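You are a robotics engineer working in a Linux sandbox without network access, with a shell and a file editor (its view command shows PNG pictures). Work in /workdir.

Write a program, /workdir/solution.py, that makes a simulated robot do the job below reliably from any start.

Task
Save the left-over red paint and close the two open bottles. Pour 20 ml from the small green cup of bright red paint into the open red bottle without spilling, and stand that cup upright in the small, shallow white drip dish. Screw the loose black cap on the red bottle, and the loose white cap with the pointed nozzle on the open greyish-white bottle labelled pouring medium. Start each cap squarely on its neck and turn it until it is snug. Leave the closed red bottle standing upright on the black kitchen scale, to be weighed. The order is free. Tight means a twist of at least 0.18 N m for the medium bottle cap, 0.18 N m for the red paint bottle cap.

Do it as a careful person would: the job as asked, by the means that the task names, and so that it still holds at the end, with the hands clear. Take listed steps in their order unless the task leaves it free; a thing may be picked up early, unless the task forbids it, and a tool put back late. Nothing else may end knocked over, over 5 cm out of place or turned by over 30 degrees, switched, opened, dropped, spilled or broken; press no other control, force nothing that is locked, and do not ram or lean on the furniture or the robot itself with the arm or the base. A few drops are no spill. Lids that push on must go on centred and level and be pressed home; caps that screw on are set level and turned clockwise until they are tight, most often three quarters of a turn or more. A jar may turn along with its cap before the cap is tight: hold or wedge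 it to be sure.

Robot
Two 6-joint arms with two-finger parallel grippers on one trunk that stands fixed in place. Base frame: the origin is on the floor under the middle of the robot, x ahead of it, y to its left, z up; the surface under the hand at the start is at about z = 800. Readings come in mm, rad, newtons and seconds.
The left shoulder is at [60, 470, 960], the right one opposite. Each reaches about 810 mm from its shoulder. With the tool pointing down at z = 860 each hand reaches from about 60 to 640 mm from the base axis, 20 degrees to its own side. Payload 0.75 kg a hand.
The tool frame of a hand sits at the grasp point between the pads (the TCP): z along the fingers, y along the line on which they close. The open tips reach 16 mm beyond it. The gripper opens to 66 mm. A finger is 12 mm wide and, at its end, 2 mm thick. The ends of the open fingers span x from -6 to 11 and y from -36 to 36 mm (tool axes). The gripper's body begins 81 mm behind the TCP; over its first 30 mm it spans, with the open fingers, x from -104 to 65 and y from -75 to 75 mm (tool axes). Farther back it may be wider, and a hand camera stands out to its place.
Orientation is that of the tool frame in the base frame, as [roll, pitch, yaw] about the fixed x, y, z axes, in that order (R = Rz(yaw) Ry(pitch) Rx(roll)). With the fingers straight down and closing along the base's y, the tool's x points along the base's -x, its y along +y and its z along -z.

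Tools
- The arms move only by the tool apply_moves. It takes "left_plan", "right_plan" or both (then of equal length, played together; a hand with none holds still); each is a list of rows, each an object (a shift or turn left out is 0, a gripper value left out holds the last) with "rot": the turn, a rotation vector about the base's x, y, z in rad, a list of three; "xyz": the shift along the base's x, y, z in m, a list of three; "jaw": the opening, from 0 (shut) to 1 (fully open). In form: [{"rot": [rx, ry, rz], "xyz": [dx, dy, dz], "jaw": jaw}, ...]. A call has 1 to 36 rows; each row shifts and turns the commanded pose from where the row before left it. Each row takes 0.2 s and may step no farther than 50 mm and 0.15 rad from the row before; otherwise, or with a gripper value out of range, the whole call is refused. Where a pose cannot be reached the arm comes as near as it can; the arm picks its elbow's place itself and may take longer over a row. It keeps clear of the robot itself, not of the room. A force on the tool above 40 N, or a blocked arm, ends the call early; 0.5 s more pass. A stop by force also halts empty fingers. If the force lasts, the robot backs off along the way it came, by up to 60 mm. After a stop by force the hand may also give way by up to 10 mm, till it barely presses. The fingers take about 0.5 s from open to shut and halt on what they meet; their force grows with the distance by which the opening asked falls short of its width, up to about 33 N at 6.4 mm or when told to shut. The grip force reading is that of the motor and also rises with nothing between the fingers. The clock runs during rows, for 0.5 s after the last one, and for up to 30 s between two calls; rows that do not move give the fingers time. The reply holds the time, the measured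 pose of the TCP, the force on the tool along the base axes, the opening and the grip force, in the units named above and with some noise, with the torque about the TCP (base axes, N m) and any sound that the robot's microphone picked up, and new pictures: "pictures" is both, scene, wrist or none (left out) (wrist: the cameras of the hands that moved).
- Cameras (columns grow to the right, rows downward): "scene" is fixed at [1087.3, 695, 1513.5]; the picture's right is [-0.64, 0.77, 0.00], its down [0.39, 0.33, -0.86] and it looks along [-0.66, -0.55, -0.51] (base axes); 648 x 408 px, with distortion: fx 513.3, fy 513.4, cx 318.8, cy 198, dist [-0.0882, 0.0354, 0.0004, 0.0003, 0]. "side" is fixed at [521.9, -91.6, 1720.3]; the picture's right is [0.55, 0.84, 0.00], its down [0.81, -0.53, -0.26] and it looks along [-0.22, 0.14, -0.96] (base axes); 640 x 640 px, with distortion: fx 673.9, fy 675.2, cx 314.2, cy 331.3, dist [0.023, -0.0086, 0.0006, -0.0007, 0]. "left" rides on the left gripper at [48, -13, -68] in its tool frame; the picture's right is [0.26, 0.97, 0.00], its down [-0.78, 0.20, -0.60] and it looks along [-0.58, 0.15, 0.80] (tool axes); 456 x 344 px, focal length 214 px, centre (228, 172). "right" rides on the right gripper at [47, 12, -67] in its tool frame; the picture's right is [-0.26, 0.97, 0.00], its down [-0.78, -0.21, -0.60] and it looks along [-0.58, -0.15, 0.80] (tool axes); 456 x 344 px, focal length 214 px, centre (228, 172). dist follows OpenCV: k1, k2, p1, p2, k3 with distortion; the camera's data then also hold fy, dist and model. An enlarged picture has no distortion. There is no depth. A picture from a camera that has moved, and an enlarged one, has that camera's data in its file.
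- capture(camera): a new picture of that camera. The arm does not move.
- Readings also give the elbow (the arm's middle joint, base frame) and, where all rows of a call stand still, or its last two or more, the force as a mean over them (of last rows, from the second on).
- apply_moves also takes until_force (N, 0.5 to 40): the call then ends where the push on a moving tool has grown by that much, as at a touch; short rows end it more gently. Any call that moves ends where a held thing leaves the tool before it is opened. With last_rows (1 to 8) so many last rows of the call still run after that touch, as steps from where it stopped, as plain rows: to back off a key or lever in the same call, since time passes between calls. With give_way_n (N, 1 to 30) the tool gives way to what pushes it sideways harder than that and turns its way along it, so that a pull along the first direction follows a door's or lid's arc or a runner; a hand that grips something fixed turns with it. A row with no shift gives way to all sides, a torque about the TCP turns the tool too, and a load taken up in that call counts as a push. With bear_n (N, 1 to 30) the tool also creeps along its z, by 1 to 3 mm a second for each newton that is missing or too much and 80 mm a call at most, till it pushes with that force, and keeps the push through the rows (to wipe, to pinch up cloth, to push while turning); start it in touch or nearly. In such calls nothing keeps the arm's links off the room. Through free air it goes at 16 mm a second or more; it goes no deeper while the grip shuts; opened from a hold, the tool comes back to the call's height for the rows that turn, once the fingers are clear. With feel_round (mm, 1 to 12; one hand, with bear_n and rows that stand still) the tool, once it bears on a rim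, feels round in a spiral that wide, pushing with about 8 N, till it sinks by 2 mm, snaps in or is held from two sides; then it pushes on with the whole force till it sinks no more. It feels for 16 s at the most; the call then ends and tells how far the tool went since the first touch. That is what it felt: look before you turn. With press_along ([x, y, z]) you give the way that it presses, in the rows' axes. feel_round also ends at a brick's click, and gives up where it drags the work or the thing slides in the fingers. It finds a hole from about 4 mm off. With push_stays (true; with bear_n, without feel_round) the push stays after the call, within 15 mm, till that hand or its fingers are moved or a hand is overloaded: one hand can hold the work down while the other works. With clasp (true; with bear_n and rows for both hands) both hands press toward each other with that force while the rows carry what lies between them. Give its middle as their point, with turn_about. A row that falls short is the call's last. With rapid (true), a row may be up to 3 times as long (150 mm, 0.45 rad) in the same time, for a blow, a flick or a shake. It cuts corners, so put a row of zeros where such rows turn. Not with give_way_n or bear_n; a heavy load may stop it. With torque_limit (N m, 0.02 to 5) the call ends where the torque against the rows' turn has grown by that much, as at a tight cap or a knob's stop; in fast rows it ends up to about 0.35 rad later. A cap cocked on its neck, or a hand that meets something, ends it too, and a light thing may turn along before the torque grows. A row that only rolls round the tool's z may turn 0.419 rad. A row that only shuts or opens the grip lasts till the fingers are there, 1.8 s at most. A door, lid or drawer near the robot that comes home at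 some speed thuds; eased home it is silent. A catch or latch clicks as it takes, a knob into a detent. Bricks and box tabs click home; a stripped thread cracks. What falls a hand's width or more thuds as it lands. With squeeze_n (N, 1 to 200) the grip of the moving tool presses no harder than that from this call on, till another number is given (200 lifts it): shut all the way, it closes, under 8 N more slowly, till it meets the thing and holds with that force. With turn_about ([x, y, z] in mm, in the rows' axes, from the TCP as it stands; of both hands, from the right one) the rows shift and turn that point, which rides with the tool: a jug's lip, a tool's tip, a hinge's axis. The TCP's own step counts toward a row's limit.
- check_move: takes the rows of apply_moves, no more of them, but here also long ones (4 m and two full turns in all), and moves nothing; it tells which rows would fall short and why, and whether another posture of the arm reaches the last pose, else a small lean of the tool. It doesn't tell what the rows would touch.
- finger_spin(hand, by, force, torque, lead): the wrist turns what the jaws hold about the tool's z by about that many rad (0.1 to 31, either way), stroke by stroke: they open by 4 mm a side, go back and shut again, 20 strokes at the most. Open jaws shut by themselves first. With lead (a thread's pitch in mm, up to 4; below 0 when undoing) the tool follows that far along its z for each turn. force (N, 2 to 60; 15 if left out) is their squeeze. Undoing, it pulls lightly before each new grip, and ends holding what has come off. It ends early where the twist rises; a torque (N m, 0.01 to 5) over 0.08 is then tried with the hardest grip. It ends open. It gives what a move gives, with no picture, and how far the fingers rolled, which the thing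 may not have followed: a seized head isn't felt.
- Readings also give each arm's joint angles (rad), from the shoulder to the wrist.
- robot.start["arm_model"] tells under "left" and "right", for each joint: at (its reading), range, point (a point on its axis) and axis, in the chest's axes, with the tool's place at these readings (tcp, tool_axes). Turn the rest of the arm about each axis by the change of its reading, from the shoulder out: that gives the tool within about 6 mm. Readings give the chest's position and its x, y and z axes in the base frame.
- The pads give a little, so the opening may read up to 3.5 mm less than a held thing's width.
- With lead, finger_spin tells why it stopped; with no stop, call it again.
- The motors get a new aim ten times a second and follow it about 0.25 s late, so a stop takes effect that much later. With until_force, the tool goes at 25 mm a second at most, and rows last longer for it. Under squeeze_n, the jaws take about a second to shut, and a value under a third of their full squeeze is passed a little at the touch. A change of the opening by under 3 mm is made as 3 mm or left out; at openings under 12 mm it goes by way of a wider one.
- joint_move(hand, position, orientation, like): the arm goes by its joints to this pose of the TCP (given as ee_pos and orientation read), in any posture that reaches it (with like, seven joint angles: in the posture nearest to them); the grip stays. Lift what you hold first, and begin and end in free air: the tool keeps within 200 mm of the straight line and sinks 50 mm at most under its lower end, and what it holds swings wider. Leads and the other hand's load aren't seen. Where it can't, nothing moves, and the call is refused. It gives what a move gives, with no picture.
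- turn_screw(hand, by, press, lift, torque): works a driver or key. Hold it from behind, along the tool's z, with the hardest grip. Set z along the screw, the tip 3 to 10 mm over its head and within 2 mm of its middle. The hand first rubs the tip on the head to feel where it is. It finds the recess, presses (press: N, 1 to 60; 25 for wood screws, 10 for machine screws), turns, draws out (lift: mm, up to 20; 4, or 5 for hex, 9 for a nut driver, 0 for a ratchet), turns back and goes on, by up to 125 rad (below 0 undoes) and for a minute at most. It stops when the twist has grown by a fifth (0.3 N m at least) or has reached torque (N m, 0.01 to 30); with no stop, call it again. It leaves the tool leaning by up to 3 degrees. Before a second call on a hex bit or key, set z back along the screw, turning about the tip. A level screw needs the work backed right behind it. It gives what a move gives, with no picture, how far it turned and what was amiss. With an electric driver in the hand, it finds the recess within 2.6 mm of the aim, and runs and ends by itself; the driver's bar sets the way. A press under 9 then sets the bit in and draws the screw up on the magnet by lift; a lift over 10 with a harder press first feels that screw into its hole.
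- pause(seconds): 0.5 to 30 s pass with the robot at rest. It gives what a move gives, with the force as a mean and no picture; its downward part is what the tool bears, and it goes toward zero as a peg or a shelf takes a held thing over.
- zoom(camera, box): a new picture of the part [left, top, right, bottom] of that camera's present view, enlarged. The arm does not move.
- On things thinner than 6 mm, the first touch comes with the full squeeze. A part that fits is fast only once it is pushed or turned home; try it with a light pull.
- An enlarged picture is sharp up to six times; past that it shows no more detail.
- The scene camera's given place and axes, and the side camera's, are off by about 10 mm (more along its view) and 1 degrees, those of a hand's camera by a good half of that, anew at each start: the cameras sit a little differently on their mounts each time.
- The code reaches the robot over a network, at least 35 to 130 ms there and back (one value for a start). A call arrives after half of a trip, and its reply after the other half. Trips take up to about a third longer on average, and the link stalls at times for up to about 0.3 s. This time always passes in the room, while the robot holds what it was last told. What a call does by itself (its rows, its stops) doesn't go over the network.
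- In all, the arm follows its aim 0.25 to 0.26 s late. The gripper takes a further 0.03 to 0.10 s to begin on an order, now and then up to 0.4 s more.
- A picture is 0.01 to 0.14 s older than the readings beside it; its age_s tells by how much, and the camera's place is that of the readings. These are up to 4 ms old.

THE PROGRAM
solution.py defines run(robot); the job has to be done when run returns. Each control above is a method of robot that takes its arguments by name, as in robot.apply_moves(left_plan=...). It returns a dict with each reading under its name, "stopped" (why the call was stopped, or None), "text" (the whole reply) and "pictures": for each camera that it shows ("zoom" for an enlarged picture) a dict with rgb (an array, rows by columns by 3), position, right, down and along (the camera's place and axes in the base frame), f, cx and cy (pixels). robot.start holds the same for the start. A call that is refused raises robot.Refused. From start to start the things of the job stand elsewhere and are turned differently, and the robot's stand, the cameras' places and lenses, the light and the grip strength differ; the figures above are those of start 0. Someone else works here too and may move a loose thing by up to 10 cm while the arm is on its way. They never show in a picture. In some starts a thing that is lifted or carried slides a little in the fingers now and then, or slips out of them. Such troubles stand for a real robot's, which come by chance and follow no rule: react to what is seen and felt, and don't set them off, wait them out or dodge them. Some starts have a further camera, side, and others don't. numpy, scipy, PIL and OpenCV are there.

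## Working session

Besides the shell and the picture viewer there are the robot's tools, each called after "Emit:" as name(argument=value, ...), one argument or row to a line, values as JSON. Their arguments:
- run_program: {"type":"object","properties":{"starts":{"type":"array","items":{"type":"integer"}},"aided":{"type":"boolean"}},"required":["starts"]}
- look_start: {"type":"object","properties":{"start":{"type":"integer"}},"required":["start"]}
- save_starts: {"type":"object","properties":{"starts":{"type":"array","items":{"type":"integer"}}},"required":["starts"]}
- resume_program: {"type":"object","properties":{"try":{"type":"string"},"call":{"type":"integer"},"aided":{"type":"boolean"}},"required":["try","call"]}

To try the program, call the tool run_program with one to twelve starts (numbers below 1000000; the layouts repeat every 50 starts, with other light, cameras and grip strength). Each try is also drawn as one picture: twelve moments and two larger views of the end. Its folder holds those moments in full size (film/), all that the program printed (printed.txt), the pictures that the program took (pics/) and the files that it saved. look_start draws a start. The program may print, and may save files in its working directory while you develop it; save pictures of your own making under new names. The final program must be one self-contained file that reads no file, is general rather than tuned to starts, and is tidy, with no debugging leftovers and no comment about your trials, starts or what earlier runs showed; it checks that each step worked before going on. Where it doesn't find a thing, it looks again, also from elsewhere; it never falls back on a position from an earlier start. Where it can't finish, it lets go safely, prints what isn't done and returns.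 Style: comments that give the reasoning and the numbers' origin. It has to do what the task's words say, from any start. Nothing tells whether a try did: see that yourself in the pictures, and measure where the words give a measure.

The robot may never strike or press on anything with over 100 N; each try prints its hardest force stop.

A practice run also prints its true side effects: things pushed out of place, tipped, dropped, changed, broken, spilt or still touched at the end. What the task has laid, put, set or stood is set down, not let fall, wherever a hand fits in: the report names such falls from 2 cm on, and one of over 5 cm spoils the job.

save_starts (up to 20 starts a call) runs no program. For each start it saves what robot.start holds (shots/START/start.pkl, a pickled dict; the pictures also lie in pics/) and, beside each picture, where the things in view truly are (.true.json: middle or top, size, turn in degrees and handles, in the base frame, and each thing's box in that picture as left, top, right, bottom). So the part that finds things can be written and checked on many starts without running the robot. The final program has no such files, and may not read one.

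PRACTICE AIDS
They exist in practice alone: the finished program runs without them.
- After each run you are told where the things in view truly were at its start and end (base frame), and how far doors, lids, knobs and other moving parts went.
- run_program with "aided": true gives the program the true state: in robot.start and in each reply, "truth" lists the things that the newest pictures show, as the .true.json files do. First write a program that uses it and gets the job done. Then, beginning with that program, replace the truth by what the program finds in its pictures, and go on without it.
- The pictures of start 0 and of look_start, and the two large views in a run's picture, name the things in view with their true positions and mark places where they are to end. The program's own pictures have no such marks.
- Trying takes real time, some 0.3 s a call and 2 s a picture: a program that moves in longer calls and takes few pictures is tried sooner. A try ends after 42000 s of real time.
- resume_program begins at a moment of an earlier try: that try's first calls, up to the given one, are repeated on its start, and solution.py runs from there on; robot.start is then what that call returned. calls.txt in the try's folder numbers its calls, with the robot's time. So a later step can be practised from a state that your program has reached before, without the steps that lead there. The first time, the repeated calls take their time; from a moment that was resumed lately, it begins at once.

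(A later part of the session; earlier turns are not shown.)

```bash
cd /workdir; cat dev/src/00_head.py dev/src/10_geom.py dev/src/20_table.py dev/src/30_arm.py
```

```text
from collections import namedtuple
from functools import partial
from itertools import count, product

import cv2
import numpy as np
from scipy.ndimage import maximum_filter, maximum_filter1d
from scipy.optimize import least_squares
from scipy.sparse.csgraph import dijkstra
from scipy.spatial.transform import Rotation

TABLE_Z = 800.0
OPEN = 66.0  # the fingers' widest opening (mm)
UP = np.array([0.0, 0.0, 1.0])


class Trouble(Exception):
    """A step did not work; the text says how that showed."""


# ---------------------------------------------------------------- geometry

def turn(rotvec):
    return cv2.Rodrigues(np.asarray(rotvec, float))[0]


def rotvec(matrix):
    return Rotation.from_matrix(matrix).as_rotvec()


def rot_y(a):
    c, s = np.cos(a), np.sin(a)
    return np.array([[c, 0, s], [0, 1, 0], [-s, 0, c]])


def rot_z(a):
    c, s = np.cos(a), np.sin(a)
    return np.array([[c, -s, 0], [s, c, 0], [0, 0, 1]])


def norm(v):
    return np.linalg.norm(v, axis=-1)


def unit(v):
    return v / norm(v)[..., None]


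def wrap(a):
    return (a + np.pi) % (2 * np.pi) - np.pi


def bearing(v):
    return np.arctan2(v[1], v[0])


def heading(a):
    return np.array([np.cos(a), np.sin(a), 0.0])


def jacobian(f, x, step=1e-5):
    """f(x) and its derivatives, which lie along the last axis."""
    y = f(x)
    return y, np.stack([(f(x + d) - y) / step for d in np.eye(len(x)) * step], -1)


class Pose:
    """A place p (mm) and axes R (as columns)."""

    def __init__(self, p, R=np.eye(3)):
        self.p, self.R = np.array(p, float), np.array(R, float)

    def __mul__(self, other):
        return Pose(self.at(other.p), self.R @ other.R)

    def at(self, local):
        return np.asarray(local, float) @ self.R.T + self.p

    def inverse(self):
        return Pose(-self.R.T @ self.p, self.R.T)

    def shifted(self, d):
        return Pose(self.p + d, self.R)

    def plus(self, x):
        """Shifted by x[:3] and turned about its own place by x[3:]."""
        return Pose(self.p + x[:3], turn(x[3:]) @ self.R)

    def minus(self, other):
        return np.r_[self.p - other.p, rotvec(self.R @ other.R.T)]

    def turned_about(self, point, rotation):
        return Pose(point + rotation @ (self.p - point), rotation @ self.R)

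    @property
    def axis(self):
        return self.R[:, 2]


class View:
    """A picture, freed of distortion, and the pose of its camera."""

    def __init__(self, picture):
        u, _, vt = np.linalg.svd(np.transpose([picture[k] for k in ("right", "down", "along")]))
        self.pose = Pose(picture["position"], u @ vt)
        # The given centre counts from the picture's corner, arrays from the first pixel's middle.
        self.f, self.centre = picture["f"], np.array([picture["cx"], picture["cy"]]) - 0.5
        self.K = np.array([[self.f, 0, self.centre[0]], [0, self.f, self.centre[1]], [0, 0, 1]])
        self.rgb = np.ascontiguousarray(picture["rgb"])
        if picture.get("dist") is not None:
            lens = self.K.copy()
            lens[1, 1] = picture.get("fy", self.f)
            self.rgb = cv2.undistort(self.rgb, lens, np.array(picture["dist"], float), None, self.K)
        self.size = np.array(self.rgb.shape[1::-1])

    def pixels(self, points):
        d = (np.asarray(points, float) - self.pose.p) @ self.pose.R
        return d[..., :2] / np.maximum(d[..., 2:], 1e-3) * self.f + self.centre

    def rays(self, pixels):
        flat = (np.asarray(pixels, float) - self.centre) / self.f
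        return np.concatenate([flat, np.ones_like(flat[..., :1])], -1) @ self.pose.R.T

    def on_level(self, pixels, z):
        rays = self.rays(pixels)
        return self.pose.p + rays * (z - self.pose.p[2]) / rays[..., 2:]

    def inside(self, pixels, margin=2):
        return ((pixels >= margin) & (pixels <= self.size - 1 - margin)).all(-1)

    def level_to_pixels(self, corner, step):
        """Homography from a level grid (columns along y, rows along x) to the picture."""
        return self.K @ self.pose.R.T @ np.transpose([[0, step, 0], [step, 0, 0], corner - self.pose.p])


def sample(image, pixels):
    """Bilinear values of an image at an array of pixels of any shape."""
    flat = pixels.reshape(-1, 2).astype(np.float32)
    rows = np.resize(flat, (len(flat) // 1024 + 1, 1024, 2))
    values = cv2.remap(image, rows, None, cv2.INTER_LINEAR, borderMode=cv2.BORDER_REPLICATE)
    return values.reshape((-1,) + image.shape[2:])[:len(flat)].reshape(pixels.shape[:-1] + image.shape[2:])


# ---------------------------------------------------------------- the table top as a map

class TableMap:
    """The paint marks on the table, seen from above. Any picture that shows some of them can be
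    matched to it, which gives that camera's true pose to about half a millimetre."""

    CORNER = np.array([150.0, -620.0, TABLE_Z])  # the map covers all that the hands can reach
    SIZE = np.array([720, 1240])

    def __init__(self, views):
        self.source = views[0].pose
        self.layers = {step: (np.zeros((*self.SIZE // step, 3), np.float32),
                              np.zeros(self.SIZE // step, np.float32)) for step in (1, 2)}
        for view in views:
            self.add(view)

    def add(self, view):
        """Fills what the map still lacks from a picture whose pose is right."""
        for step, (marks, known) in self.layers.items():
            new, valid = self.flatten(view, step)
            gap = valid > known
            marks[gap], known[gap] = new[gap], 1

    def flatten(self, view, step):
        """The picture laid on the table, as local contrast in brightness and two hues; logarithms
        make that the same for any exposure, colour cast and soft shadow."""
        rgb = view.rgb.astype(np.float32)
        grey = rgb.mean(2)
        rays = view.rays(np.stack(np.meshgrid(*map(np.arange, view.size)), -1))
        steep = -rays[..., 2] / norm(rays)
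        grain = (view.pose.p[2] - TABLE_Z) / view.f / np.maximum(steep, 0.01) ** 2  # mm a pixel
        # The table is pale: dark or strongly coloured pixels are the robot and the things on it.
        good = (grey > 0.45 * np.percentile(grey, 85)) & (rgb.min(2) > 0.5 * rgb.max(2))
        good = cv2.erode((good & (steep > 0.35) & (grain < 5)).astype(np.uint8), np.ones((5, 5)), borderValue=0)
        warp = view.level_to_pixels(self.CORNER, step)
        size, flags = tuple(self.SIZE[::-1] // step), cv2.INTER_LINEAR | cv2.WARP_INVERSE_MAP
        valid = cv2.warpPerspective(good * 255, warp, size, flags=flags) > 250
        valid &= np.add.outer(warp[2, 1] * np.arange(size[1]), warp[2, 0] * np.arange(size[0])) + warp[2, 2] > 0
        marks = np.zeros((*valid.shape, 3), np.float32)
        if valid.any():
            rgb = cv2.GaussianBlur(rgb, None, max(0.3, 0.5 * step / np.median(grain[good > 0])))
            x, y, w, h = cv2.boundingRect(valid.astype(np.uint8))
            part = np.s_[y:y + h, x:x + w]
            log = np.log(cv2.warpPerspective(rgb, warp, size, flags=flags)[part] + 8)
            ok = valid[part].astype(np.float32)
            tones = np.stack([0.7 * log.mean(2), log[..., 0] - log[..., 1], log[..., 2] - log[..., 1]], -1)

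            def blurred(mm):
                weight = np.maximum(cv2.GaussianBlur(ok, None, mm / step), 1e-3)
                return cv2.GaussianBlur(tones * ok[..., None], None, mm / step) / weight[..., None]

            # The marks are 2 to 10 mm wide and differ by some 3 % from what lies around them.
            marks[part] = np.tanh((blurred(1 + step / 2) - blurred(4 + 2 * step)) / 0.03) * ok[..., None]
        return marks, valid.astype(np.float32)

    def match(self, view, step, half, reach):
        """Patches of the picture, where they lie in the map, and how sharply each is fixed."""
        marks, valid = self.flatten(view, step)
        chart, known = self.layers[step]
        h, r = half // step, reach // step
        usable = (cv2.blur(valid, (2 * h + 1,) * 2) > 0.6) & (cv2.blur(known, (2 * h + 1,) * 2) > 0.3)
        seen, found, sharpness = [], [], []
        for i, j in np.argwhere(usable[h + r:-h - r:h, h + r:-h - r:h]) * h + h + r:
            score = cv2.matchTemplate(chart[i - h - r:i + h + r + 1, j - h - r:j + h + r + 1],
                                      marks[i - h:i + h + 1, j - h:j + h + 1], cv2.TM_CCORR_NORMED)
            a, b = np.unravel_index(score.argmax(), score.shape)
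            if score[a, b] < 0.3 or min(a, b) == 0 or max(a, b) == 2 * r:
                continue
            w = score[a - 1:a + 2, b - 1:b + 2].astype(float)
            mixed = (w[0, 2] + w[2, 0] - w[0, 0] - w[2, 2]) / 4
            curve = np.array([[2 * w[1, 1] - w[0, 1] - w[2, 1], mixed], [mixed, 2 * w[1, 1] - w[1, 0] - w[1, 2]]])
            values, vectors = np.linalg.eigh(curve)
            if values[0] <= 0:
                continue
            fraction = np.linalg.solve(curve, np.array([w[2, 1] - w[0, 1], w[1, 2] - w[1, 0]]) / 2)
            seen.append(self.CORNER + step * np.array([i, j, 0]))
            found.append(seen[-1] + step * np.r_[np.clip(fraction, -1, 1) + [a - r, b - r], 0])
            # A patch on a straight line is fixed across the line only; the peak's shape tells.
            sharpness.append((vectors * np.sqrt(60 * values / (1.02 - w[1, 1]))).T / step)
        return np.array(seen), np.array(found), np.array(sharpness)

    @staticmethod
    def slide(pose, points):
        """How points of the table move there, as a function of a change of their camera's pose."""
        rays = (points - pose.p) @ pose.R

        def moved(x):
            camera = pose.plus(x)
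            turned = rays @ camera.R.T
            return (camera.p + turned * (TABLE_Z - camera.p[2]) / turned[:, 2:] - points)[:, :2]
        return jacobian(moved, np.zeros(6))[1]

    def locate(self, view, doubt):
        """Corrects view.pose, which may be off by about doubt (mm, rad). Returns the normal matrix
        of the fit and how it depends on the pose of the map's own camera, or None."""
        guess, prior = view.pose, np.diag(1 / np.repeat(doubt, 3))
        stages = [(2, 24, 56), (2, 24, 14)] if doubt[0] > 4 else [(2, 24, 10)]
        for step, half, reach in stages + [(1, 18, 4)]:
            seen, found, sharpness = self.match(view, step, half, reach)
            if len(seen) < 15:
                view.pose = guess
                return None
            J, miss, off = self.slide(view.pose, seen), (found - seen)[:, :2], view.pose.minus(guess)
            x = self.consensus(J, miss, prior, off) if step == 2 else np.zeros(6)
            for _ in range(10):
                left = miss - J @ x
                if step == 1:
                    left = np.einsum("nij,nj->ni", sharpness, left)
                weight = sharpness / (1 + (norm(left) / 2) ** 2)[:, None, None]
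                A = (weight @ J).reshape(-1, 6)
                b = np.einsum("nij,nj->ni", weight, miss).ravel()
                x = np.linalg.solve(A.T @ A + prior ** 2, A.T @ b - prior ** 2 @ off)
            view.pose = view.pose.plus(x)
        view.support = (norm(left) < 2).sum()
        if view.support < max(25, 0.3 * len(seen)):
            view.pose = guess
            return None
        return A.T @ A, A.T @ (weight @ self.slide(self.source, found)).reshape(-1, 6)

    @staticmethod
    def consensus(J, miss, prior, off):
        """The change of pose that most matches agree on, tried from triples of them."""
        def solved(k):
            A = J[k].reshape(-1, 6)
            return np.linalg.solve(A.T @ A + prior ** 2, A.T @ miss[k].ravel() - prior ** 2 @ off)

        def votes(x):
            return np.exp(-norm(miss - J @ x) ** 2 / 18).sum() - 0.2 * norm(prior @ (off + x)) ** 2
        return max(map(solved, np.random.default_rng(0).integers(len(J), size=(300, 3))), key=votes)


# ---------------------------------------------------------------- the arms

def tool_axes(azimuth, tilt=0.0, roll=0.0):
    """Fingers down, then tilted toward the azimuth; at roll 0 the camera trails behind and below."""
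    return rot_z(azimuth) @ rot_y(np.pi - tilt) @ rot_z(roll)


class Kinematics:
    """Waist, shoulder, elbow, forearm roll, wrist pitch and wrist roll, with the lengths and
    ranges that the robot reports (its third joint is a dummy)."""

    def __init__(self, start, name):
        model = start["arm_model"][name]
        points = np.array(model["point"]) + start["chest position"]
        self.side = 1 if name == "left" else -1
        self.shoulder = points[1]
        upper = points[3] - points[1]
        self.upper, self.fore = norm(upper), norm(points[5] - points[3])
        self.hand = norm(np.add(model["tcp"], start["chest position"]) - points[5])
        outward = heading(-self.side * model["at"][0])
        self.crook = np.arctan2(upper @ outward, upper[2]) - model["at"][1]  # the upper arm is L-shaped
        self.low, self.high = np.delete(model["range"], 2, axis=0).T

    def links(self, q):
        """The elbow, the wrist and the tool's pose."""
        waist = rot_z(-self.side * q[0])
        elbow = self.shoulder + waist @ rot_y(q[1] + self.crook)[:, 2] * self.upper
        fore = waist @ rot_y(q[1] + q[2])
        wrist = elbow + fore[:, 2] * self.fore
        R = fore @ rot_z(-self.side * q[3]) @ rot_y(q[4]) @ rot_z(-self.side * q[5])
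        return elbow, wrist, Pose(wrist + R[:, 2] * self.hand, R)

    def forward(self, q):
        return self.links(q)[2]

    def jacobian(self, q):
        here = self.forward(q)
        return jacobian(lambda x: self.forward(x).minus(here), q)[1]

    def inverse(self, pose, like=None, slack=0.0):
        """Joint angles for the pose, elbow up and nearest to like, or None. The wrist keeps slack
        (mm) of its reach in hand, and the joints 0.1 rad of their ranges for their offsets."""
        w = pose.p - pose.axis * self.hand - self.shoulder
        if not 150 < norm(w) < self.upper + self.fore - 1 - slack:
            return None
        bend = np.arccos((w @ w - self.upper ** 2 - self.fore ** 2) / (2 * self.upper * self.fore))
        lean = np.arctan2(norm(w[:2]), w[2]) - np.arctan2(self.fore * np.sin(bend),
                                                          self.upper + self.fore * np.cos(bend))
        M = (rot_z(bearing(w)) @ rot_y(lean + bend)).T @ pose.R
        like = np.zeros(6) if like is None else like
        options = [np.array([-self.side * bearing(w), lean - self.crook, bend + self.crook,
                             -self.side * np.arctan2(k * M[1, 2], k * M[0, 2]),
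                             k * np.arccos(np.clip(M[2, 2], -1, 1)),
                             -self.side * np.arctan2(k * M[2, 1], -k * M[2, 0])]) for k in (1, -1)]
        q = min(options, key=lambda q: abs(q[3] - like[3]))
        if abs(q[4]) < 0.3:
            q = self.calmed(pose, q, like[3], 0.04 if slack else 0.1)
        return q if q is not None and (q > self.low + 0.1).all() and (q < self.high - 0.1).all() else None

    def trace(self, poses, like=None, slack=0.0):
< truncated lines 335-359 >
...opening."""

    # The hand behind its fingers, as boxes (low and high corner, tool frame) measured on pictures of
    # it: the fingers' rail, the camera, the motor with the block on its stalk, and the wrist.
    BOXES = np.array([[(-21, -76, -99), (21, 76, -73)], [(15, -28, -96), (66, 28, -69)],
                      [(-116, -26, -139), (20, 26, -96)], [(-30, -30, -230), (30, 30, -133)]], float)
    SKIN = np.concatenate([np.stack(np.meshgrid(*[np.linspace(a, b, int((b - a) / 25) + 2) for a, b in zip(*box)]),
                                    -1).reshape(-1, 3) for box in BOXES])

    def __init__(self, kinematics, q, gap):
        self.shoulder, self.gap = kinematics.shoulder, gap
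        self.elbow, self.wrist, self.tool = kinematics.links(q)

    def distances(self, points):
        """How far points are from the fingers, and how far from the rest of the arm."""
        def box(outside):
            return norm(np.maximum(outside, 0)) + np.minimum(outside.max(-1), 0)

        def rod(a, b, radius):
            along = np.clip((points - a) @ (b - a) / ((b - a) @ (b - a)), 0, 1)
            return norm(points - a - along[..., None] * (b - a)) - radius
        local = (points - self.tool.p) @ self.tool.R
        x, y, z = np.moveaxis(local, -1, 0)
        back = np.clip(16 - z, 0, 68)  # the fingers grow wider and thicker from their tips backward
        fingers = box(np.stack([np.maximum(-3 - 0.36 * back - x, x - 8.5 - 0.28 * back),
                                np.maximum(self.gap / 2 - abs(y), abs(y) - self.gap / 2 - 2.5 - 0.4 * back),
                                abs(z + 29) - 45], -1))
        rest = [box(np.maximum(low - local, local - high)) for low, high in self.BOXES]
        return fingers, np.min(rest + [rod(self.wrist, self.elbow, 40), rod(self.elbow, self.shoulder, 60)], 0)

    def hides(self, points, eye):
        """Whether the arm is in the way from points to an eye, which may be the hand's own."""
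        steps = np.r_[0:60:2.5, 60:200:10, 200:600:25][:, None]
        fingers, rest = self.distances(points + steps[..., None] * unit(eye - points))
        return ((np.minimum(fingers, rest) < 1) & (steps < norm(eye - points) - 30)).any(0)

    def points(self):
        """Points on the hand and the forearm, for the other arm to keep away from."""
        fingers = [(x, side * (self.gap / 2 + 3 + 0.4 * back), 16 - back) for side in (-1, 1)
                   for back in range(0, 80, 15) for x in (-3 - 0.36 * back, 8.5 + 0.28 * back)]
        forearm = np.linspace(self.wrist, self.elbow, 10)[:, None] + 35 * np.r_[np.eye(3), -np.eye(3)]
        return np.r_[self.tool.at(self.SKIN), self.tool.at(fingers), forearm.reshape(-1, 3)]


class Calibration:
    """Where a hand and its camera truly are, given the motors' readings. The unknowns are an offset
    for each joint, a sag with the lever of the weight for four of them, and the camera's seat."""

    # Spreads of the unknowns: the wrist's joints carry most of the stated 2 to 6 degrees, the
    # camera's seat is off by some 7 mm and half a degree.
    SPREAD = np.r_[0.015, 0.015, 0.02, 0.05, 0.04, 0.05, [0.01] * 4, [7.0] * 3, [0.007] * 3]
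    # What such a model leaves unexplained in one picture's pose (mm, rad).
    SLACK = np.repeat([0.5, 0.002], 3)

    def __init__(self, kinematics, mount):
        self.kin, self.mount = kinematics, mount
        self.x = np.zeros(16)
        self.sightings = []  # (joint readings, located camera pose, weight matrix)
        self.local = np.zeros(6)  # what the model leaves over at the newest sighting, as joint angles

    def error(self, q, x=None):
        x = self.x if x is None else x
        upper, fore = np.sin(q[1] + self.kin.crook), np.sin(q[1] + q[2])
        ahead = (rot_y(q[1] + q[2]) @ rot_z(q[3]) @ rot_y(q[4]))[:, 2]
        pitch = fore * np.cos(q[3]) * np.cos(q[4]) + np.cos(q[1] + q[2]) * np.sin(q[4])
        levers = [upper + 0.6 * fore + 0.1 * ahead[0], fore + 0.2 * ahead[0],
                  -fore * np.sin(q[3]) * np.sin(q[4]), pitch]
        return x[:6] + np.r_[0, x[6:10] * levers, 0] + self.local

    def seat(self, x=None):
        return self.mount.plus((self.x if x is None else x)[10:])

    def camera(self, q, x=None):
        return self.kin.forward(q + self.error(q, x)) * self.seat(x)

    def add(self, q, pose, normal):
        # Neighbouring patches overlap, so a fit is about three times less sure than it seems.
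        spread = 9 * np.linalg.inv(normal + 1e-6 * np.eye(6)) + np.diag(self.SLACK ** 2)
        self.sightings.append((q, pose, np.linalg.cholesky(np.linalg.inv(spread)).T))

    def misfit(self, x, shifts=None):
        rows = [x / self.SPREAD]
        for k, (q, pose, weight) in enumerate(self.sightings):
            e = weight @ (self.camera(q, x).minus(pose) - (0 if shifts is None else shifts[k]))
            rows.append(e / (1 + e @ e / 25) ** 0.25)  # one bad fit must not bend the whole model
        return np.concatenate(rows)

    def refit(self):
        self.local = np.zeros(6)
        self.x = least_squares(self.misfit, self.x, x_scale=self.SPREAD, max_nfev=6).x

    def anchor(self, q, pose, normal):
        """Makes the model agree with one located picture, for the moves near by."""
        self.local = np.zeros(6)
        true = q + self.error(q)
        J = jacobian(lambda a: (self.kin.forward(a) * self.seat()).minus(pose), true)
        self.local = -np.linalg.solve(J[1].T @ normal @ J[1] / 9 + np.eye(6) / 0.004 ** 2, J[1].T @ normal @ J[0] / 9)


class Arm:
    """Moves one hand to true poses, through the calibration and against the joints' friction."""

    # How far (rad) each joint's command ends up ahead of the joint, after a move down and after a move
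    # up its range; measured by stepping the joints to and fro. See also lifting_lag.
    LAGS = np.array([[-3, 0, 0, -1, -5, -4], [2, -2, 0, 1, 4, 3]]) / 1000

    def __init__(self, link, name):
        start = link.robot.start
        self.link, self.name = link, name
        self.kin = Kinematics(start, name)
        self.cal = Calibration(self.kin, self.read_pose().inverse() * View(start["pictures"][name]).pose)
        self.command = self.read_joints()  # the joint angles of the commanded pose
        self.lags = self.LAGS.copy()
        self.load = None  # the thing in the fingers
        # In front of its shoulder, above everything and out of the fixed cameras' way.
        self.parking = self.kin.inverse(Pose(self.kin.shoulder + [240, 0, 170], tool_axes(0)))

    def reading(self, what):
        return self.link.readings[f"{self.name}_{what}"]

    def read_pose(self):
        return Pose(self.reading("ee_pos"), Rotation.from_euler("xyz", self.reading("orientation")).as_matrix())

    def read_joints(self, pose=None):
        """The joint readings come in steps of 1.5 mrad; the tool's pose is finer and refines them."""
        q = np.delete(self.reading("joint angles"), 2)
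        weight = 1 / np.repeat([0.1, 0.0004], 3)
        J = self.kin.jacobian(q) * weight[:, None]
        miss = (pose or self.read_pose()).minus(self.kin.forward(q)) * weight
        return q + np.linalg.solve(J.T @ J + np.eye(6) / 0.002 ** 2, J.T @ miss)

    @property
    def joints(self):
        q = self.read_joints()
        return q + self.cal.error(q)

    @property
    def pose(self):
        return self.kin.forward(self.joints)

    @property
    def gap(self):
        return self.reading("finger_gap")

    def roll(self, angle):
        """The change of joint angles that rolls the tool clockwise, as seen from behind it."""
        return np.r_[np.zeros(5), -self.kin.side * angle]

    @property
    def rolled(self):
        """How far clockwise the wrist is from the middle of its range."""
        return self.joints @ self.roll(1)

    @property
    def posture(self):
        return Posture(self.kin, self.joints, self.gap)

    def send(self, rows, **options):
        for k in range(0, len(rows), 36):
            stopped = self.link.call("apply_moves", **{f"{self.name}_plan": rows[k:k + 36]}, **options)["stopped"]
            if stopped:
                self.command = self.read_joints()  # a stop leaves the command where the arm is
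                raise Trouble(f"the {self.name} arm was {stopped}")

    def reset(self, q):
        """Goes to joint angles by an absolute pose. Rows are only steps, so from here on the
        commanded pose is known."""
        pose = self.kin.forward(q)
        self.link.call("joint_move", hand=self.name, position=list(pose.p), like=list(np.insert(q, 2, 0)),
                       orientation=list(Rotation.from_matrix(pose.R).as_euler("xyz")))
        self.command = q

    def bear(self, newtons, angle=0.0, **options):
        """Pushes down with a force while the tool rolls clockwise by an angle; returns why the robot
        ended that early, or None. The robot shifts its command for this, so that is only known
        roughly until the next reset."""
        rows = max(12, int(abs(angle) / 0.1) + 1)
        plan = [{"rot": list(self.read_pose().axis * angle / rows)}] * rows
        reply = self.link.call("apply_moves", **{f"{self.name}_plan": plan}, bear_n=newtons,
                               press_along=list(-UP), **options)
        q = self.read_joints()
        self.command = q + self.lags.mean(0) + self.lifting_lag(q) / 2
        return reply["stopped"]

    def play(self, commands, rest=1):
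        """Commands joint angles, one set a row, or several rows where the step is too long for one."""
        rows = []
        for command in commands:
            for parts in count(1):
                poses = [self.kin.forward(q) for q in np.linspace(self.command, command, parts + 1)]
                steps = np.array([b.minus(a) for a, b in zip(poses, poses[1:])])
                if norm(steps[:, :3]).max() < 49 and norm(steps[:, 3:]).max() < 0.148 and (
                        abs(command - self.command).max() < parts):
                    break
            rows += [{"xyz": list(step[:3] / 1000), "rot": list(step[3:])} for step in steps]
            self.command = command
        self.send(rows + [{"xyz": [0, 0, 0]}] * rest)

    def lifting_lag(self, q):
        """Where the shoulder or the elbow lifts the arm, it trails in proportion to the weight's lever."""
        elbow, wrist, _ = self.kin.links(q)
        return np.array([0, -9.4e-5 * norm((wrist - self.kin.shoulder)[:2]), -5e-5 * norm((wrist - elbow)[:2]), 0, 0, 0])

    def follow(self, path, rest=1):
        """Goes through true joint angles. Each joint's command is put ahead by the lag that it last
        had in that direction. The lags are bounded, and with them the push on what is in the way."""
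        anchor = q = self.read_joints()
        way, lead, commands = np.full(6, -1), self.command - q, []
        for goal in path:
            goal = goal - self.cal.error(goal - self.cal.error(q))
            moving = abs(goal - anchor) > 0.0012
            way, anchor = np.where(moving, goal > anchor, way), np.where(moving, goal, anchor)
            lead = np.where(moving, self.lags[way, range(6)] + (way == 0) * self.lifting_lag(goal), lead)
            commands.append(goal + lead)
        self.play(commands, rest)
        q = self.read_joints()
        lags = np.clip(self.command - q - (way == 0) * self.lifting_lag(q), -0.025, 0.025)
        self.lags[way[way >= 0], way >= 0] = lags[way >= 0]

    @staticmethod
    def eased(steps):
        """Fractions of a way that start and end gently and at no time exceed 1 / steps a row."""
        ramp = np.arange(1, 4) / 4
        speeds = np.r_[ramp, np.ones(max(0, int(np.ceil(steps)) - 3)), ramp[::-1]] if steps > 1 else np.ones(1)
        return np.cumsum(speeds) / speeds.sum()

    def between(self, start, goal, t):
        """The pose at the share t of a straight way. The tool turns with the arm's plane, which
        spares the wrist; what is upright at both ends stays upright."""
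        def plane(p):
            return rot_z(bearing(p - self.kin.shoulder))
        first, p = plane(start.p).T @ start.R, start.p + t * (goal.p - start.p)
        return Pose(p, plane(p) @ turn(t * rotvec(plane(goal.p).T @ goal.R @ first.T)) @ first)

    def straight(self, start, goal, speed, like):
        """Joint angles along a straight line at speed (mm/s), or None if it leaves the arm's reach."""
        way = goal.minus(start)
        steps = self.eased(max(norm(way[:3]), 250 * norm(way[3:])) / (0.2 * speed))
        return self.kin.trace([self.between(start, goal, t) for t in steps], like)

    def line(self, goal, speed=120):
        path = self.straight(self.pose, goal, speed, self.joints)
        if path is None:
            raise Trouble(f"the {self.name} arm can't reach {goal.p.round()}")
        self.follow(path)

    def swing(self, goal, speed=200):
        """Goes to joint angles along a straight line in joint space."""
        q = self.joints
        poses = [self.kin.forward(q + t * (goal - q)) for t in np.linspace(0, 1, 9)]
        steps = np.array([b.minus(a) for a, b in zip(poses, poses[1:])])
        length = 8 * max(norm(steps[:, :3]).max(), 290 * norm(steps[:, 3:]).max())
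        self.follow([q + t * (goal - q) for t in self.eased(length / (0.2 * speed))])

    def settle(self, goal, within=0.7, point=(0, 0, 0), height=None, tries=6):
        """Takes out what friction has left, for a point given in the tool's frame: to within so many
        mm, or those of height up and down. The shoulder and elbow move in jerks of a millimetre or
        two, so the last bit is left to the light joints at the cost of a few tenths of a degree."""
        allowed, offset = np.array([within, within, height or within]), Pose(point)
        weight = np.r_[within / allowed / 0.3, [1 / 0.005] * 3]
        for _ in range(tries):
            q = self.joints
            here = self.kin.forward(q) * offset
            miss = (goal * offset).minus(here)
            if norm(miss[:3] / allowed) < 1 and norm(miss[3:]) < 0.017 * max(1, within):
                break
            J = jacobian(lambda x: (self.kin.forward(x) * offset).minus(here), q)[1] * weight[:, None]
            best = None
            for held, jerk in (([1, 2], 0), ([1], 3), ([], 8)):
                damping = np.full(6, 1 / 0.05)
                damping[held] = 1e6
                dq = np.linalg.solve(J.T @ J + np.diag(damping ** 2), J.T @ (miss * weight))
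                cost = norm(J @ dq - miss * weight) ** 2 + jerk
                if best is None or cost < best[0]:
                    best = cost, dq
            self.follow([q + best[1]], rest=2)

    def go(self, goal, speed=120, **tolerance):
        self.line(goal, speed)
        self.settle(goal, **tolerance)

    def jaws(self, gap, squeeze=200):
        """Opens to gap (mm) or, at 0, shuts with a force of squeeze (N)."""
        self.send([{"jaw": float(gap) / OPEN}] + [{"xyz": [0, 0, 0]}] * 3, squeeze_n=squeeze)
```

```bash
cd /workdir; sed -n 58,92p dev/src/30_arm.py; cat dev/src/40_link.py dev/src/50_shape.py dev/src/55_things.py
```

```text
        return q if q is not None and (q > self.low + 0.1).all() and (q < self.high - 0.1).all() else None

    def trace(self, poses, like=None, slack=0.0):
        """Joint angles for poses in a row, or None if one is out of reach or a joint would jump."""
        path = []
        for pose in poses:
            q = self.inverse(pose, like, slack)
            if q is None or like is not None and abs(q - like).max() > 1:
                return None
            path.append(q)
            like = q
        return path

    def calmed(self, pose, q, roll, lean):
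        """With the wrist nearly straight, the least lean to the side would spin the forearm. This
        keeps its roll, at the price of a lean of the tool (rad, at most)."""
        change = q[3] - roll
        q = np.r_[q[:3], roll, q[4] * np.cos(change), wrap(q[5] + change)]
        weight, keep = 1 / np.repeat([0.05, 0.01], 3), np.diag([0, 0, 0, 1 / 0.05 ** 2, 0, 0])
        for _ in range(3):
            J = self.jacobian(q) * weight[:, None]
            q = q + np.linalg.solve(J.T @ J + keep, J.T @ (pose.minus(self.forward(q)) * weight) - keep @ (q - roll))
        miss = pose.minus(self.forward(q))
        return q if norm(miss[:3]) < 0.3 and norm(miss[3:]) < lean else None


class Posture:
    """The room that an arm takes up at given joint angles and opening."""

    # The hand behind its fingers, as boxes (low and high corner, tool frame) measured on pictures of
    # it: the fingers' rail, the camera, the motor with the block on its stalk, and the wrist.
    BOXES = np.array([[(-21, -76, -99), (21, 76, -73)], [(15, -28, -96), (66, 28, -69)],
                      [(-116, -26, -139), (20, 26, -96)], [(-30, -30, -230), (30, 30, -133)]], float)
    SKIN = np.concatenate([np.stack(np.meshgrid(*[np.linspace(a, b, int((b - a) / 25) + 2) for a, b in zip(*box)]),
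                                    -1).reshape(-1, 3) for box in BOXES])
# ---------------------------------------------------------------- the robot and its cameras

def survey_joints(arm):
    """Postures high above everything, looking at the table from different sides so that each joint's
    offset shows. They are given for the left hand (place, tilt, roll) and mirrored for the right."""
    for (x, y, z), tilt, roll in [((330, 250, 1070), -0.35, 0.0), ((360, 90, 1070), 0.0, 1.3),
                                  ((540, 130, 1080), 0.6, -2.5), ((400, 30, 1100), 0.9, -2.7)]:
        place = np.array([x, y * arm.kin.side, z])
        yield arm.kin.inverse(Pose(place, tool_axes(bearing(place - arm.kin.shoulder), tilt, roll * arm.kin.side)))


class Link:
    """The robot's controls, with the newest readings kept."""

    def __init__(self, robot):
        self.robot, self.readings = robot, dict(robot.start)

    def call(self, control, **arguments):
        reply = getattr(self.robot, control)(**arguments)
        self.readings.update(reply)
        return reply


class Eyes:
    """Pictures with true camera poses, all in one frame that agrees with the arms."""

    def __init__(self, link, arms):
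        self.link, self.arms = link, arms
        pictures = link.robot.start["pictures"]
        self.lens = {name: View(picture) for name, picture in pictures.items()}
        self.fixed = {name: self.lens[name].pose for name in ("side", "scene") if name in pictures}
        # The brightest large areas in each camera's picture are the table's pale cloth and paper.
        self.white = {name: np.percentile(view.rgb.mean(2), 85) for name, view in self.lens.items()}
        self.table, self.ready = None, False

    def camera_pose(self, name):
        return self.fixed[name] if name in self.fixed else self.arms[name].cal.camera(self.arms[name].read_joints())

    def take(self, name, box=None):
        if box is None:
            view = View(self.link.call("capture", camera=name)["pictures"][name])
        else:
            view = View(self.link.call("zoom", camera=name, box=[int(round(b)) for b in box])["pictures"]["zoom"])
        view.name, view.postures = name, [arm.posture for arm in self.arms.values()]
        view.white = self.white[name]
        if name in self.fixed:
            view.pose = self.fixed[name]
        else:
            arm = self.arms[name]
            view.joints = arm.read_joints(view.pose * arm.cal.mount.inverse())
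            view.pose = arm.cal.camera(view.joints)
        return view

    def close_up(self, name, point, radius):
        """An enlarged picture of the ball of that radius about a point, or None if out of view."""
        lens = self.lens[name]
        lens.pose = self.camera_pose(name)
        depth = (point - lens.pose.p) @ lens.pose.axis
        middle = lens.pixels(point)
        if depth < 20 or not lens.inside(middle):
            return None
        # Past six times an enlargement shows nothing more.
        half = np.clip(lens.f * radius / depth / lens.size.min(), 1 / 12, 0.5) * lens.size
        middle = np.clip(middle, half, lens.size - half)
        return self.take(name, np.r_[middle - half, middle + half])

    def quarters(self, name):
        w, h = self.lens[name].size / 2
        return [self.take(name, (x, y, x + w, y + h)) for x in (0, w) for y in (0, h)]

    def look(self, arm):
        """A hand's picture; where it shows enough of the table, it also improves the calibration."""
        view = self.take(arm.name)
        fit = self.table.locate(view, (2, 0.01))
        if fit:
            arm.cal.anchor(view.joints, view.pose, fit[0])
            view.pose = arm.cal.camera(view.joints)
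        return view

    def overview(self):
        return [view for name in self.fixed for view in self.quarters(name)]

    def survey(self):
        """Maps the table from a fixed camera, then finds that camera's true pose and both arms'
        errors together, from hand pictures in different postures."""
        source = next(iter(self.fixed))
        for arm in self.arms.values():
            arm.reset(arm.parking)
        tiles = self.quarters(source)
        self.table = TableMap(tiles)
        views, leans = {name: [] for name in self.arms}, {name: [] for name in self.arms}
        for name, arm in self.arms.items():
            for q in survey_joints(arm):
                arm.swing(q)
                view = self.take(name)
                fit = self.table.locate(view, (12, 0.05))
                if fit:
                    arm.cal.add(view.joints, view.pose, fit[0])
                    views[name].append(view)
                    leans[name].append(np.linalg.solve(fit[0] + 1e-6 * np.eye(6), fit[1]))
            arm.swing(arm.parking)
            if len(views[name]) < 2:
                raise Trouble(f"the {name} hand's camera doesn't recognise the table")
        left, right = self.arms["left"].cal, self.arms["right"].cal
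        spread = np.repeat([12, 0.017], 3)  # as stated for the fixed cameras

        def misfit(x):
            return np.r_[left.misfit(x[:16], np.array(leans["left"]) @ x[32:]),
                         right.misfit(x[16:32], np.array(leans["right"]) @ x[32:]), x[32:] / spread]
        x = least_squares(misfit, np.zeros(38), x_scale=np.r_[left.SPREAD, right.SPREAD, spread], max_nfev=20).x
        left.x, right.x = x[:16], x[16:32]
        self.fixed[source] = self.fixed[source].plus(x[32:])
        for tile in tiles:
            tile.pose = self.fixed[source]
        self.table = TableMap(tiles)
        for name, arm in self.arms.items():
            arm.cal.sightings = []
            for view in views[name]:
                view.pose = arm.cal.camera(view.joints)
                fit = self.table.locate(view, (2, 0.01))
                if fit:
                    arm.cal.add(view.joints, view.pose, fit[0])
                    self.table.add(view)
            arm.cal.refit()
        for name in list(self.fixed)[1:]:
            view = self.take(name)
            if self.table.locate(view, (12, 0.02)):
                self.fixed[name] = view.pose
                tiles += self.quarters(name)
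            else:
                del self.fixed[name]
        self.ready = True
        return tiles + views["left"] + views["right"]


# ---------------------------------------------------------------- shapes and their outlines

class Shape:
    """A thing about an upright axis, with its origin in the middle of its foot. The profile lists
    (radius, height) from the foot up; a radius may be a list for equal steps round the axis.
    Creases are the indices of those corners that show as a line also when seen face on."""

    ANGLES = np.arange(72) * 2 * np.pi / 72

    def __init__(self, profile, creases):
        self.profile, self.creases = profile, creases
        corners = [(np.interp(self.ANGLES, np.arange(np.size(r)) * 2 * np.pi / np.size(r), np.atleast_1d(r),
                              period=2 * np.pi), z) for r, z in profile]
        rings, self.crease = [corners[0]], [0 in creases]
        for k, ((r0, z0), (r1, z1)) in enumerate(zip(corners, corners[1:]), 1):
            parts = int(abs(z1 - z0) / 2.5) + 1
            rings += [(r0 + t * (r1 - r0), z0 + t * (z1 - z0)) for t in np.arange(1, parts + 1) / parts]
            self.crease += [False] * (parts - 1) + [k in creases]
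        self.radii, self.heights = np.array([r for r, _ in rings]), np.array([z for _, z in rings], float)
        self.mesh = np.stack([self.radii * np.cos(self.ANGLES), self.radii * np.sin(self.ANGLES),
                              self.heights[:, None] + 0 * self.radii], -1)
        self.height, self.radius = self.heights.max(), self.radii.max()
        # Points on the wall and across the top, some 12 mm apart, for keeping clear of it.
        rings = self.mesh[:, ::max(1, int(140 / self.radius))]
        lid = rings[-1] * np.array([[k, k, 1] for k in (0.25, 0.5, 0.75)])[:, None]
        self.skin = np.r_[rings[:-2:3], rings[-2:], lid].reshape(-1, 3)

    def topped(self, cap, level):
        """This shape with a cap on it, whose foot is at that level."""
        below = [(r, z) for r, z in self.profile if z < level]
        below.append((np.interp(level, self.heights, self.radii[:, 0]), level))
        return Shape(below + [(r, z + level) for r, z in cap.profile], [k + len(below) for k in cap.creases])

    def depth(self, points):
        """How far points lie inside the side wall (below 0: outside); far out above or below."""
        z = points[..., 2]
        ring = np.interp(z, self.heights, np.arange(len(self.heights)))
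        column = np.round(np.arctan2(points[..., 1], points[..., 0]) / self.ANGLES[1]).astype(int) % 72
        low = np.minimum(ring.astype(int), len(self.heights) - 2)
        radius = self.radii[low, column] + (ring - low) * (self.radii[low + 1, column] - self.radii[low, column])
        return np.minimum(radius - norm(points[..., :2]), np.minimum(z, self.height - z))

    def outline(self, eye):
        """The pieces of line that an eye at that place sees: their middles and their vectors."""
        around, along = np.roll(self.mesh, -1, 1) - self.mesh, np.diff(self.mesh, axis=0)
        facing = (np.cross(around[:-1] + around[1:], along) * (eye - self.mesh[:-1])).sum(-1) > 0
        below = np.r_[np.full((1, 72), eye[2] < 0), facing]
        above = np.r_[facing, np.full((1, 72), eye[2] > self.height)]
        level = (below != above) | (below | above) & np.array(self.crease)[:, None]
        upright = (facing != np.roll(facing, 1, 1)) & (along[..., 2] > 0)
        points = np.r_[(self.mesh + around / 2)[level], (self.mesh[:-1] + along / 2)[upright]]
        vectors = np.r_[around[level], along[upright]]
        seen = ~self.hides(points, eye)
        return points[seen], vectors[seen]

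    def hides(self, points, eye):
        steps = np.linspace(0, 1, 40)[1:, None, None] ** 1.5 * 1.1 * max(self.height, 2 * self.radius)
        return (self.depth(points + steps * unit(eye - points)) > 0.5).any(0)


def edge_strengths(view, points, vectors, offsets, grain):
    """How strong an edge the picture has across each piece of line, at offsets (mm) from it: from
    0 to 1, and about a half for a step of 6 %. Also gives the directions of those offsets."""
    across = unit(np.cross(vectors, points - view.pose.p))
    scale = view.f / np.median((points - view.pose.p) @ view.pose.axis)  # pixels a mm
    blur = max(0.6 * grain * scale, 0.7)
    tones = np.log(cv2.GaussianBlur(view.rgb.astype(np.float32), None, blur) + 20)
    pixels = view.pixels(points[:, None] + offsets[:, None] * across[:, None])
    slope = np.gradient(sample(tones, pixels), offsets, axis=1)
    step = 2.5 * blur / scale * norm(slope) / np.sqrt(3)
    # Only the crests count, or the broad flanks of a strong edge would outweigh a faint one.
    crest = step / np.maximum(maximum_filter1d(step, 7, axis=1), 1e-6)
    return step / (step + 0.06) * crest ** 2 * view.inside(pixels), across


def fit_outline(shape, pose, views, spread, hidden):
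    """Shifts and turns a shape, by up to twice the spread along and about its own axes, till its
    outline lies on the pictures' edges. hidden(points, view) tells what other things cover.
    Returns the pose and the mean strength of the edges under the outline."""
    guess, spread = pose, np.array(spread, float)
    free = spread > 0
    lever = np.repeat([1, max(shape.radius, shape.height / 2)], 3)
    reach = 2 * spread
    for _ in range(8):
        grain = max((reach * lever).max() / 10, 0.2)
        offsets = np.arange(-30, 31) * grain / 2
        strengths, moves, weights = [], [], []
        for view in views:
            points, vectors = shape.outline(pose.inverse().at(view.pose.p))
            placed = pose.at(points)
            keep = ~hidden(placed, view)
            if keep.sum() < 10:
                continue
            strength, across = edge_strengths(view, placed[keep], vectors[keep] @ pose.R.T, offsets, grain)
            across = across @ pose.R
            strengths.append(strength)
            moves.append(np.c_[across, np.cross(points[keep], across)][:, free])
            weights.append(norm(np.cross(vectors[keep] @ pose.R.T, unit(placed[keep] - view.pose.p))))
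        if not strengths:
            return guess, 0.0
        strengths, moves, weights = map(np.concatenate, (strengths, moves, weights))
        weights /= weights.sum()
        rows = np.arange(len(moves))
        off = (guess.inverse() * pose).minus(Pose([0, 0, 0]))[free]

        def score(x):
            at = np.clip(x @ moves.T / (grain / 2) + 30, 0, 59.999)
            low = at.astype(int)
            fits = (strengths[rows, low] * (low + 1 - at) + strengths[rows, low + 1] * (at - low)) @ weights
            return fits - 0.003 * (((x + off) / spread[free]) ** 2).sum(-1), fits
        best, random = np.zeros(free.sum()), np.random.default_rng(0)
        for width in (1, 0.3, 0.1, 0.03):
            tries = np.r_[[best], best + width * reach[free] * random.uniform(-1, 1, (250 * free.sum(), free.sum()))]
            best = tries[score(tries)[0].argmax()]
        x = np.zeros(6)
        x[free] = best
        pose = pose * Pose(x[:3], turn(x[3:]))
        if grain <= 0.2:
            break
        reach = reach / 2.5
    return pose, score(best)[1]


def bottle_shape(radius, shoulder, neck, collar, height):
    """A round shoulder leads from the body to the neck, whose wall is 1.5 mm thick."""
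    arc = np.linspace(0, 1.25, 5)
    dome = zip(radius - (radius - neck) * (1 - np.cos(arc)) / (1 - np.cos(arc[-1])),
               shoulder + (collar - shoulder) * np.sin(arc) / np.sin(arc[-1]))
    return Shape([(radius - 2, 0), (radius, 3), *dome, (neck, height), (neck - 1.5, height)], [7, 8])


def cup_shape():
    """A paper cone with a pinched spout along x and a rolled rim 2 mm thick."""
    rim = np.array([33.8, 32.1, 29.9, 27.6, 25.5, 24.7, 25.5, 26.3, 26.7, 26.9, 27.0, 27.1,
                    27.1, 27.1, 27.2, 27.2, 27.1, 27.0, 26.9, 26.8, 26.7, 26.6, 26.5, 26.4,
                    26.1, 25.4, 24.5, 23.3, 22.0, 20.4, 18.7, 18.7, 20.7, 23.0, 26.3, 30.6])
    wall = [(22.1 + 5 * z / 52 + (rim - 26.7) * (z / 52) ** 1.3, z) for z in (0, 13, 26, 39, 52)]
    return Shape(wall + [(rim + 2.1, 52.6), (rim + 2.1, 53.4), (rim, 53.6)], [6, 7])


def slab_shape(length, width, corner, height):
    """A plate with rounded corners on a recessed foot, its length along x."""
    arc = np.linspace(0, np.pi / 2, 30)
    x, y = length / 2 - corner * (1 - np.cos(arc)), width / 2 - corner * (1 - np.sin(arc))
    x, y = np.r_[np.full(30, x[0]), x, np.linspace(x[-1], 0, 30)], np.r_[np.linspace(0, y[0], 30), y, np.full(30, y[-1])]
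    radii = np.interp(np.arccos(abs(np.cos(Shape.ANGLES))), np.arctan2(y, x), np.hypot(x, y))
    return Shape([(radii - 14, 0), (radii, height - 4), (radii, height)], [2])


class Thing:
    """Something on the table: its shape, the kinds of colour that it shows, how high above its foot
    the fingertips go to grip it and with what force (N), and its pose once that is known."""

    def __init__(self, name, shape, tones, grip=None, squeeze=None):
        self.name, self.shape, self.tones, self.grip, self.squeeze = name, shape, tones, grip, squeeze
        self.rest = None  # its pose when standing
        # The arm that holds it, its pose in that tool's frame and the opening with which it was gripped.
        self.carrier, self.held, self.width = None, None, None
        self.joined = False  # a cap that is on its bottle

    @property
    def pose(self):
        return self.carrier.pose * self.held if self.carrier else self.rest

    @pose.setter
    def pose(self, pose):
        if self.carrier:
            self.held = self.carrier.pose.inverse() * pose
        else:
            self.rest = pose

    @property
    def round(self):
        return np.ptp(self.shape.radii, axis=1).max() < 0.1

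    def put_on(self, cap, level):
        """Makes a cap part of this bottle, its foot at that level. A neck that served as a grip is
        covered then, and the cap serves instead."""
        if self.grip > level - 5:
            self.grip = level + cap.grip
        self.shape = self.shape.topped(cap.shape, level)
        cap.rest, cap.carrier, cap.joined = None, None, True

    def hides(self, points, eye):
        local = self.pose.inverse()
        return self.shape.hides(local.at(points), local.at(eye))


DISH_FLOOR = 4.0  # how far the cup stands above the table in the dish


def job_things():
    """The most striking come first. All sizes were measured on calibrated close-ups, in mm. The
    medium's body leaves only 3 mm a side between the open fingers, so it is taken by the neck;
    the paper cup is taken as lightly as will carry it."""
    return [
        Thing("scale", slab_shape(220, 170, 22, 18), ["dark"]),
        Thing("red bottle", bottle_shape(26.4, 117, 14.85, 138, 149.4), ["red", "dark"], 100, 20),
        Thing("cup", cup_shape(), ["red", "green"], 17, 8),
        Thing("black cap", Shape([(17.9, 0), (17.9, 15.4), (17.4, 15.9)], [2]), ["dark", "red"], 4, 15),
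        Thing("medium bottle", bottle_shape(30.0, 121, 15.6, 144, 160), ["pale"], 146.5, 25),
        Thing("white cap", Shape([(18.7, 0), (18.7, 14.8), (18.1, 15.4), (7.7, 15.4), (4.2, 28.4), (2.4, 47.6)],
                                 [2, 3, 5]), ["pale"], 4, 15),
        Thing("dish", Shape([(26.6, 0), (27.7, 11), (26.4, 11)], [1]), ["pale"]),
    ]
```

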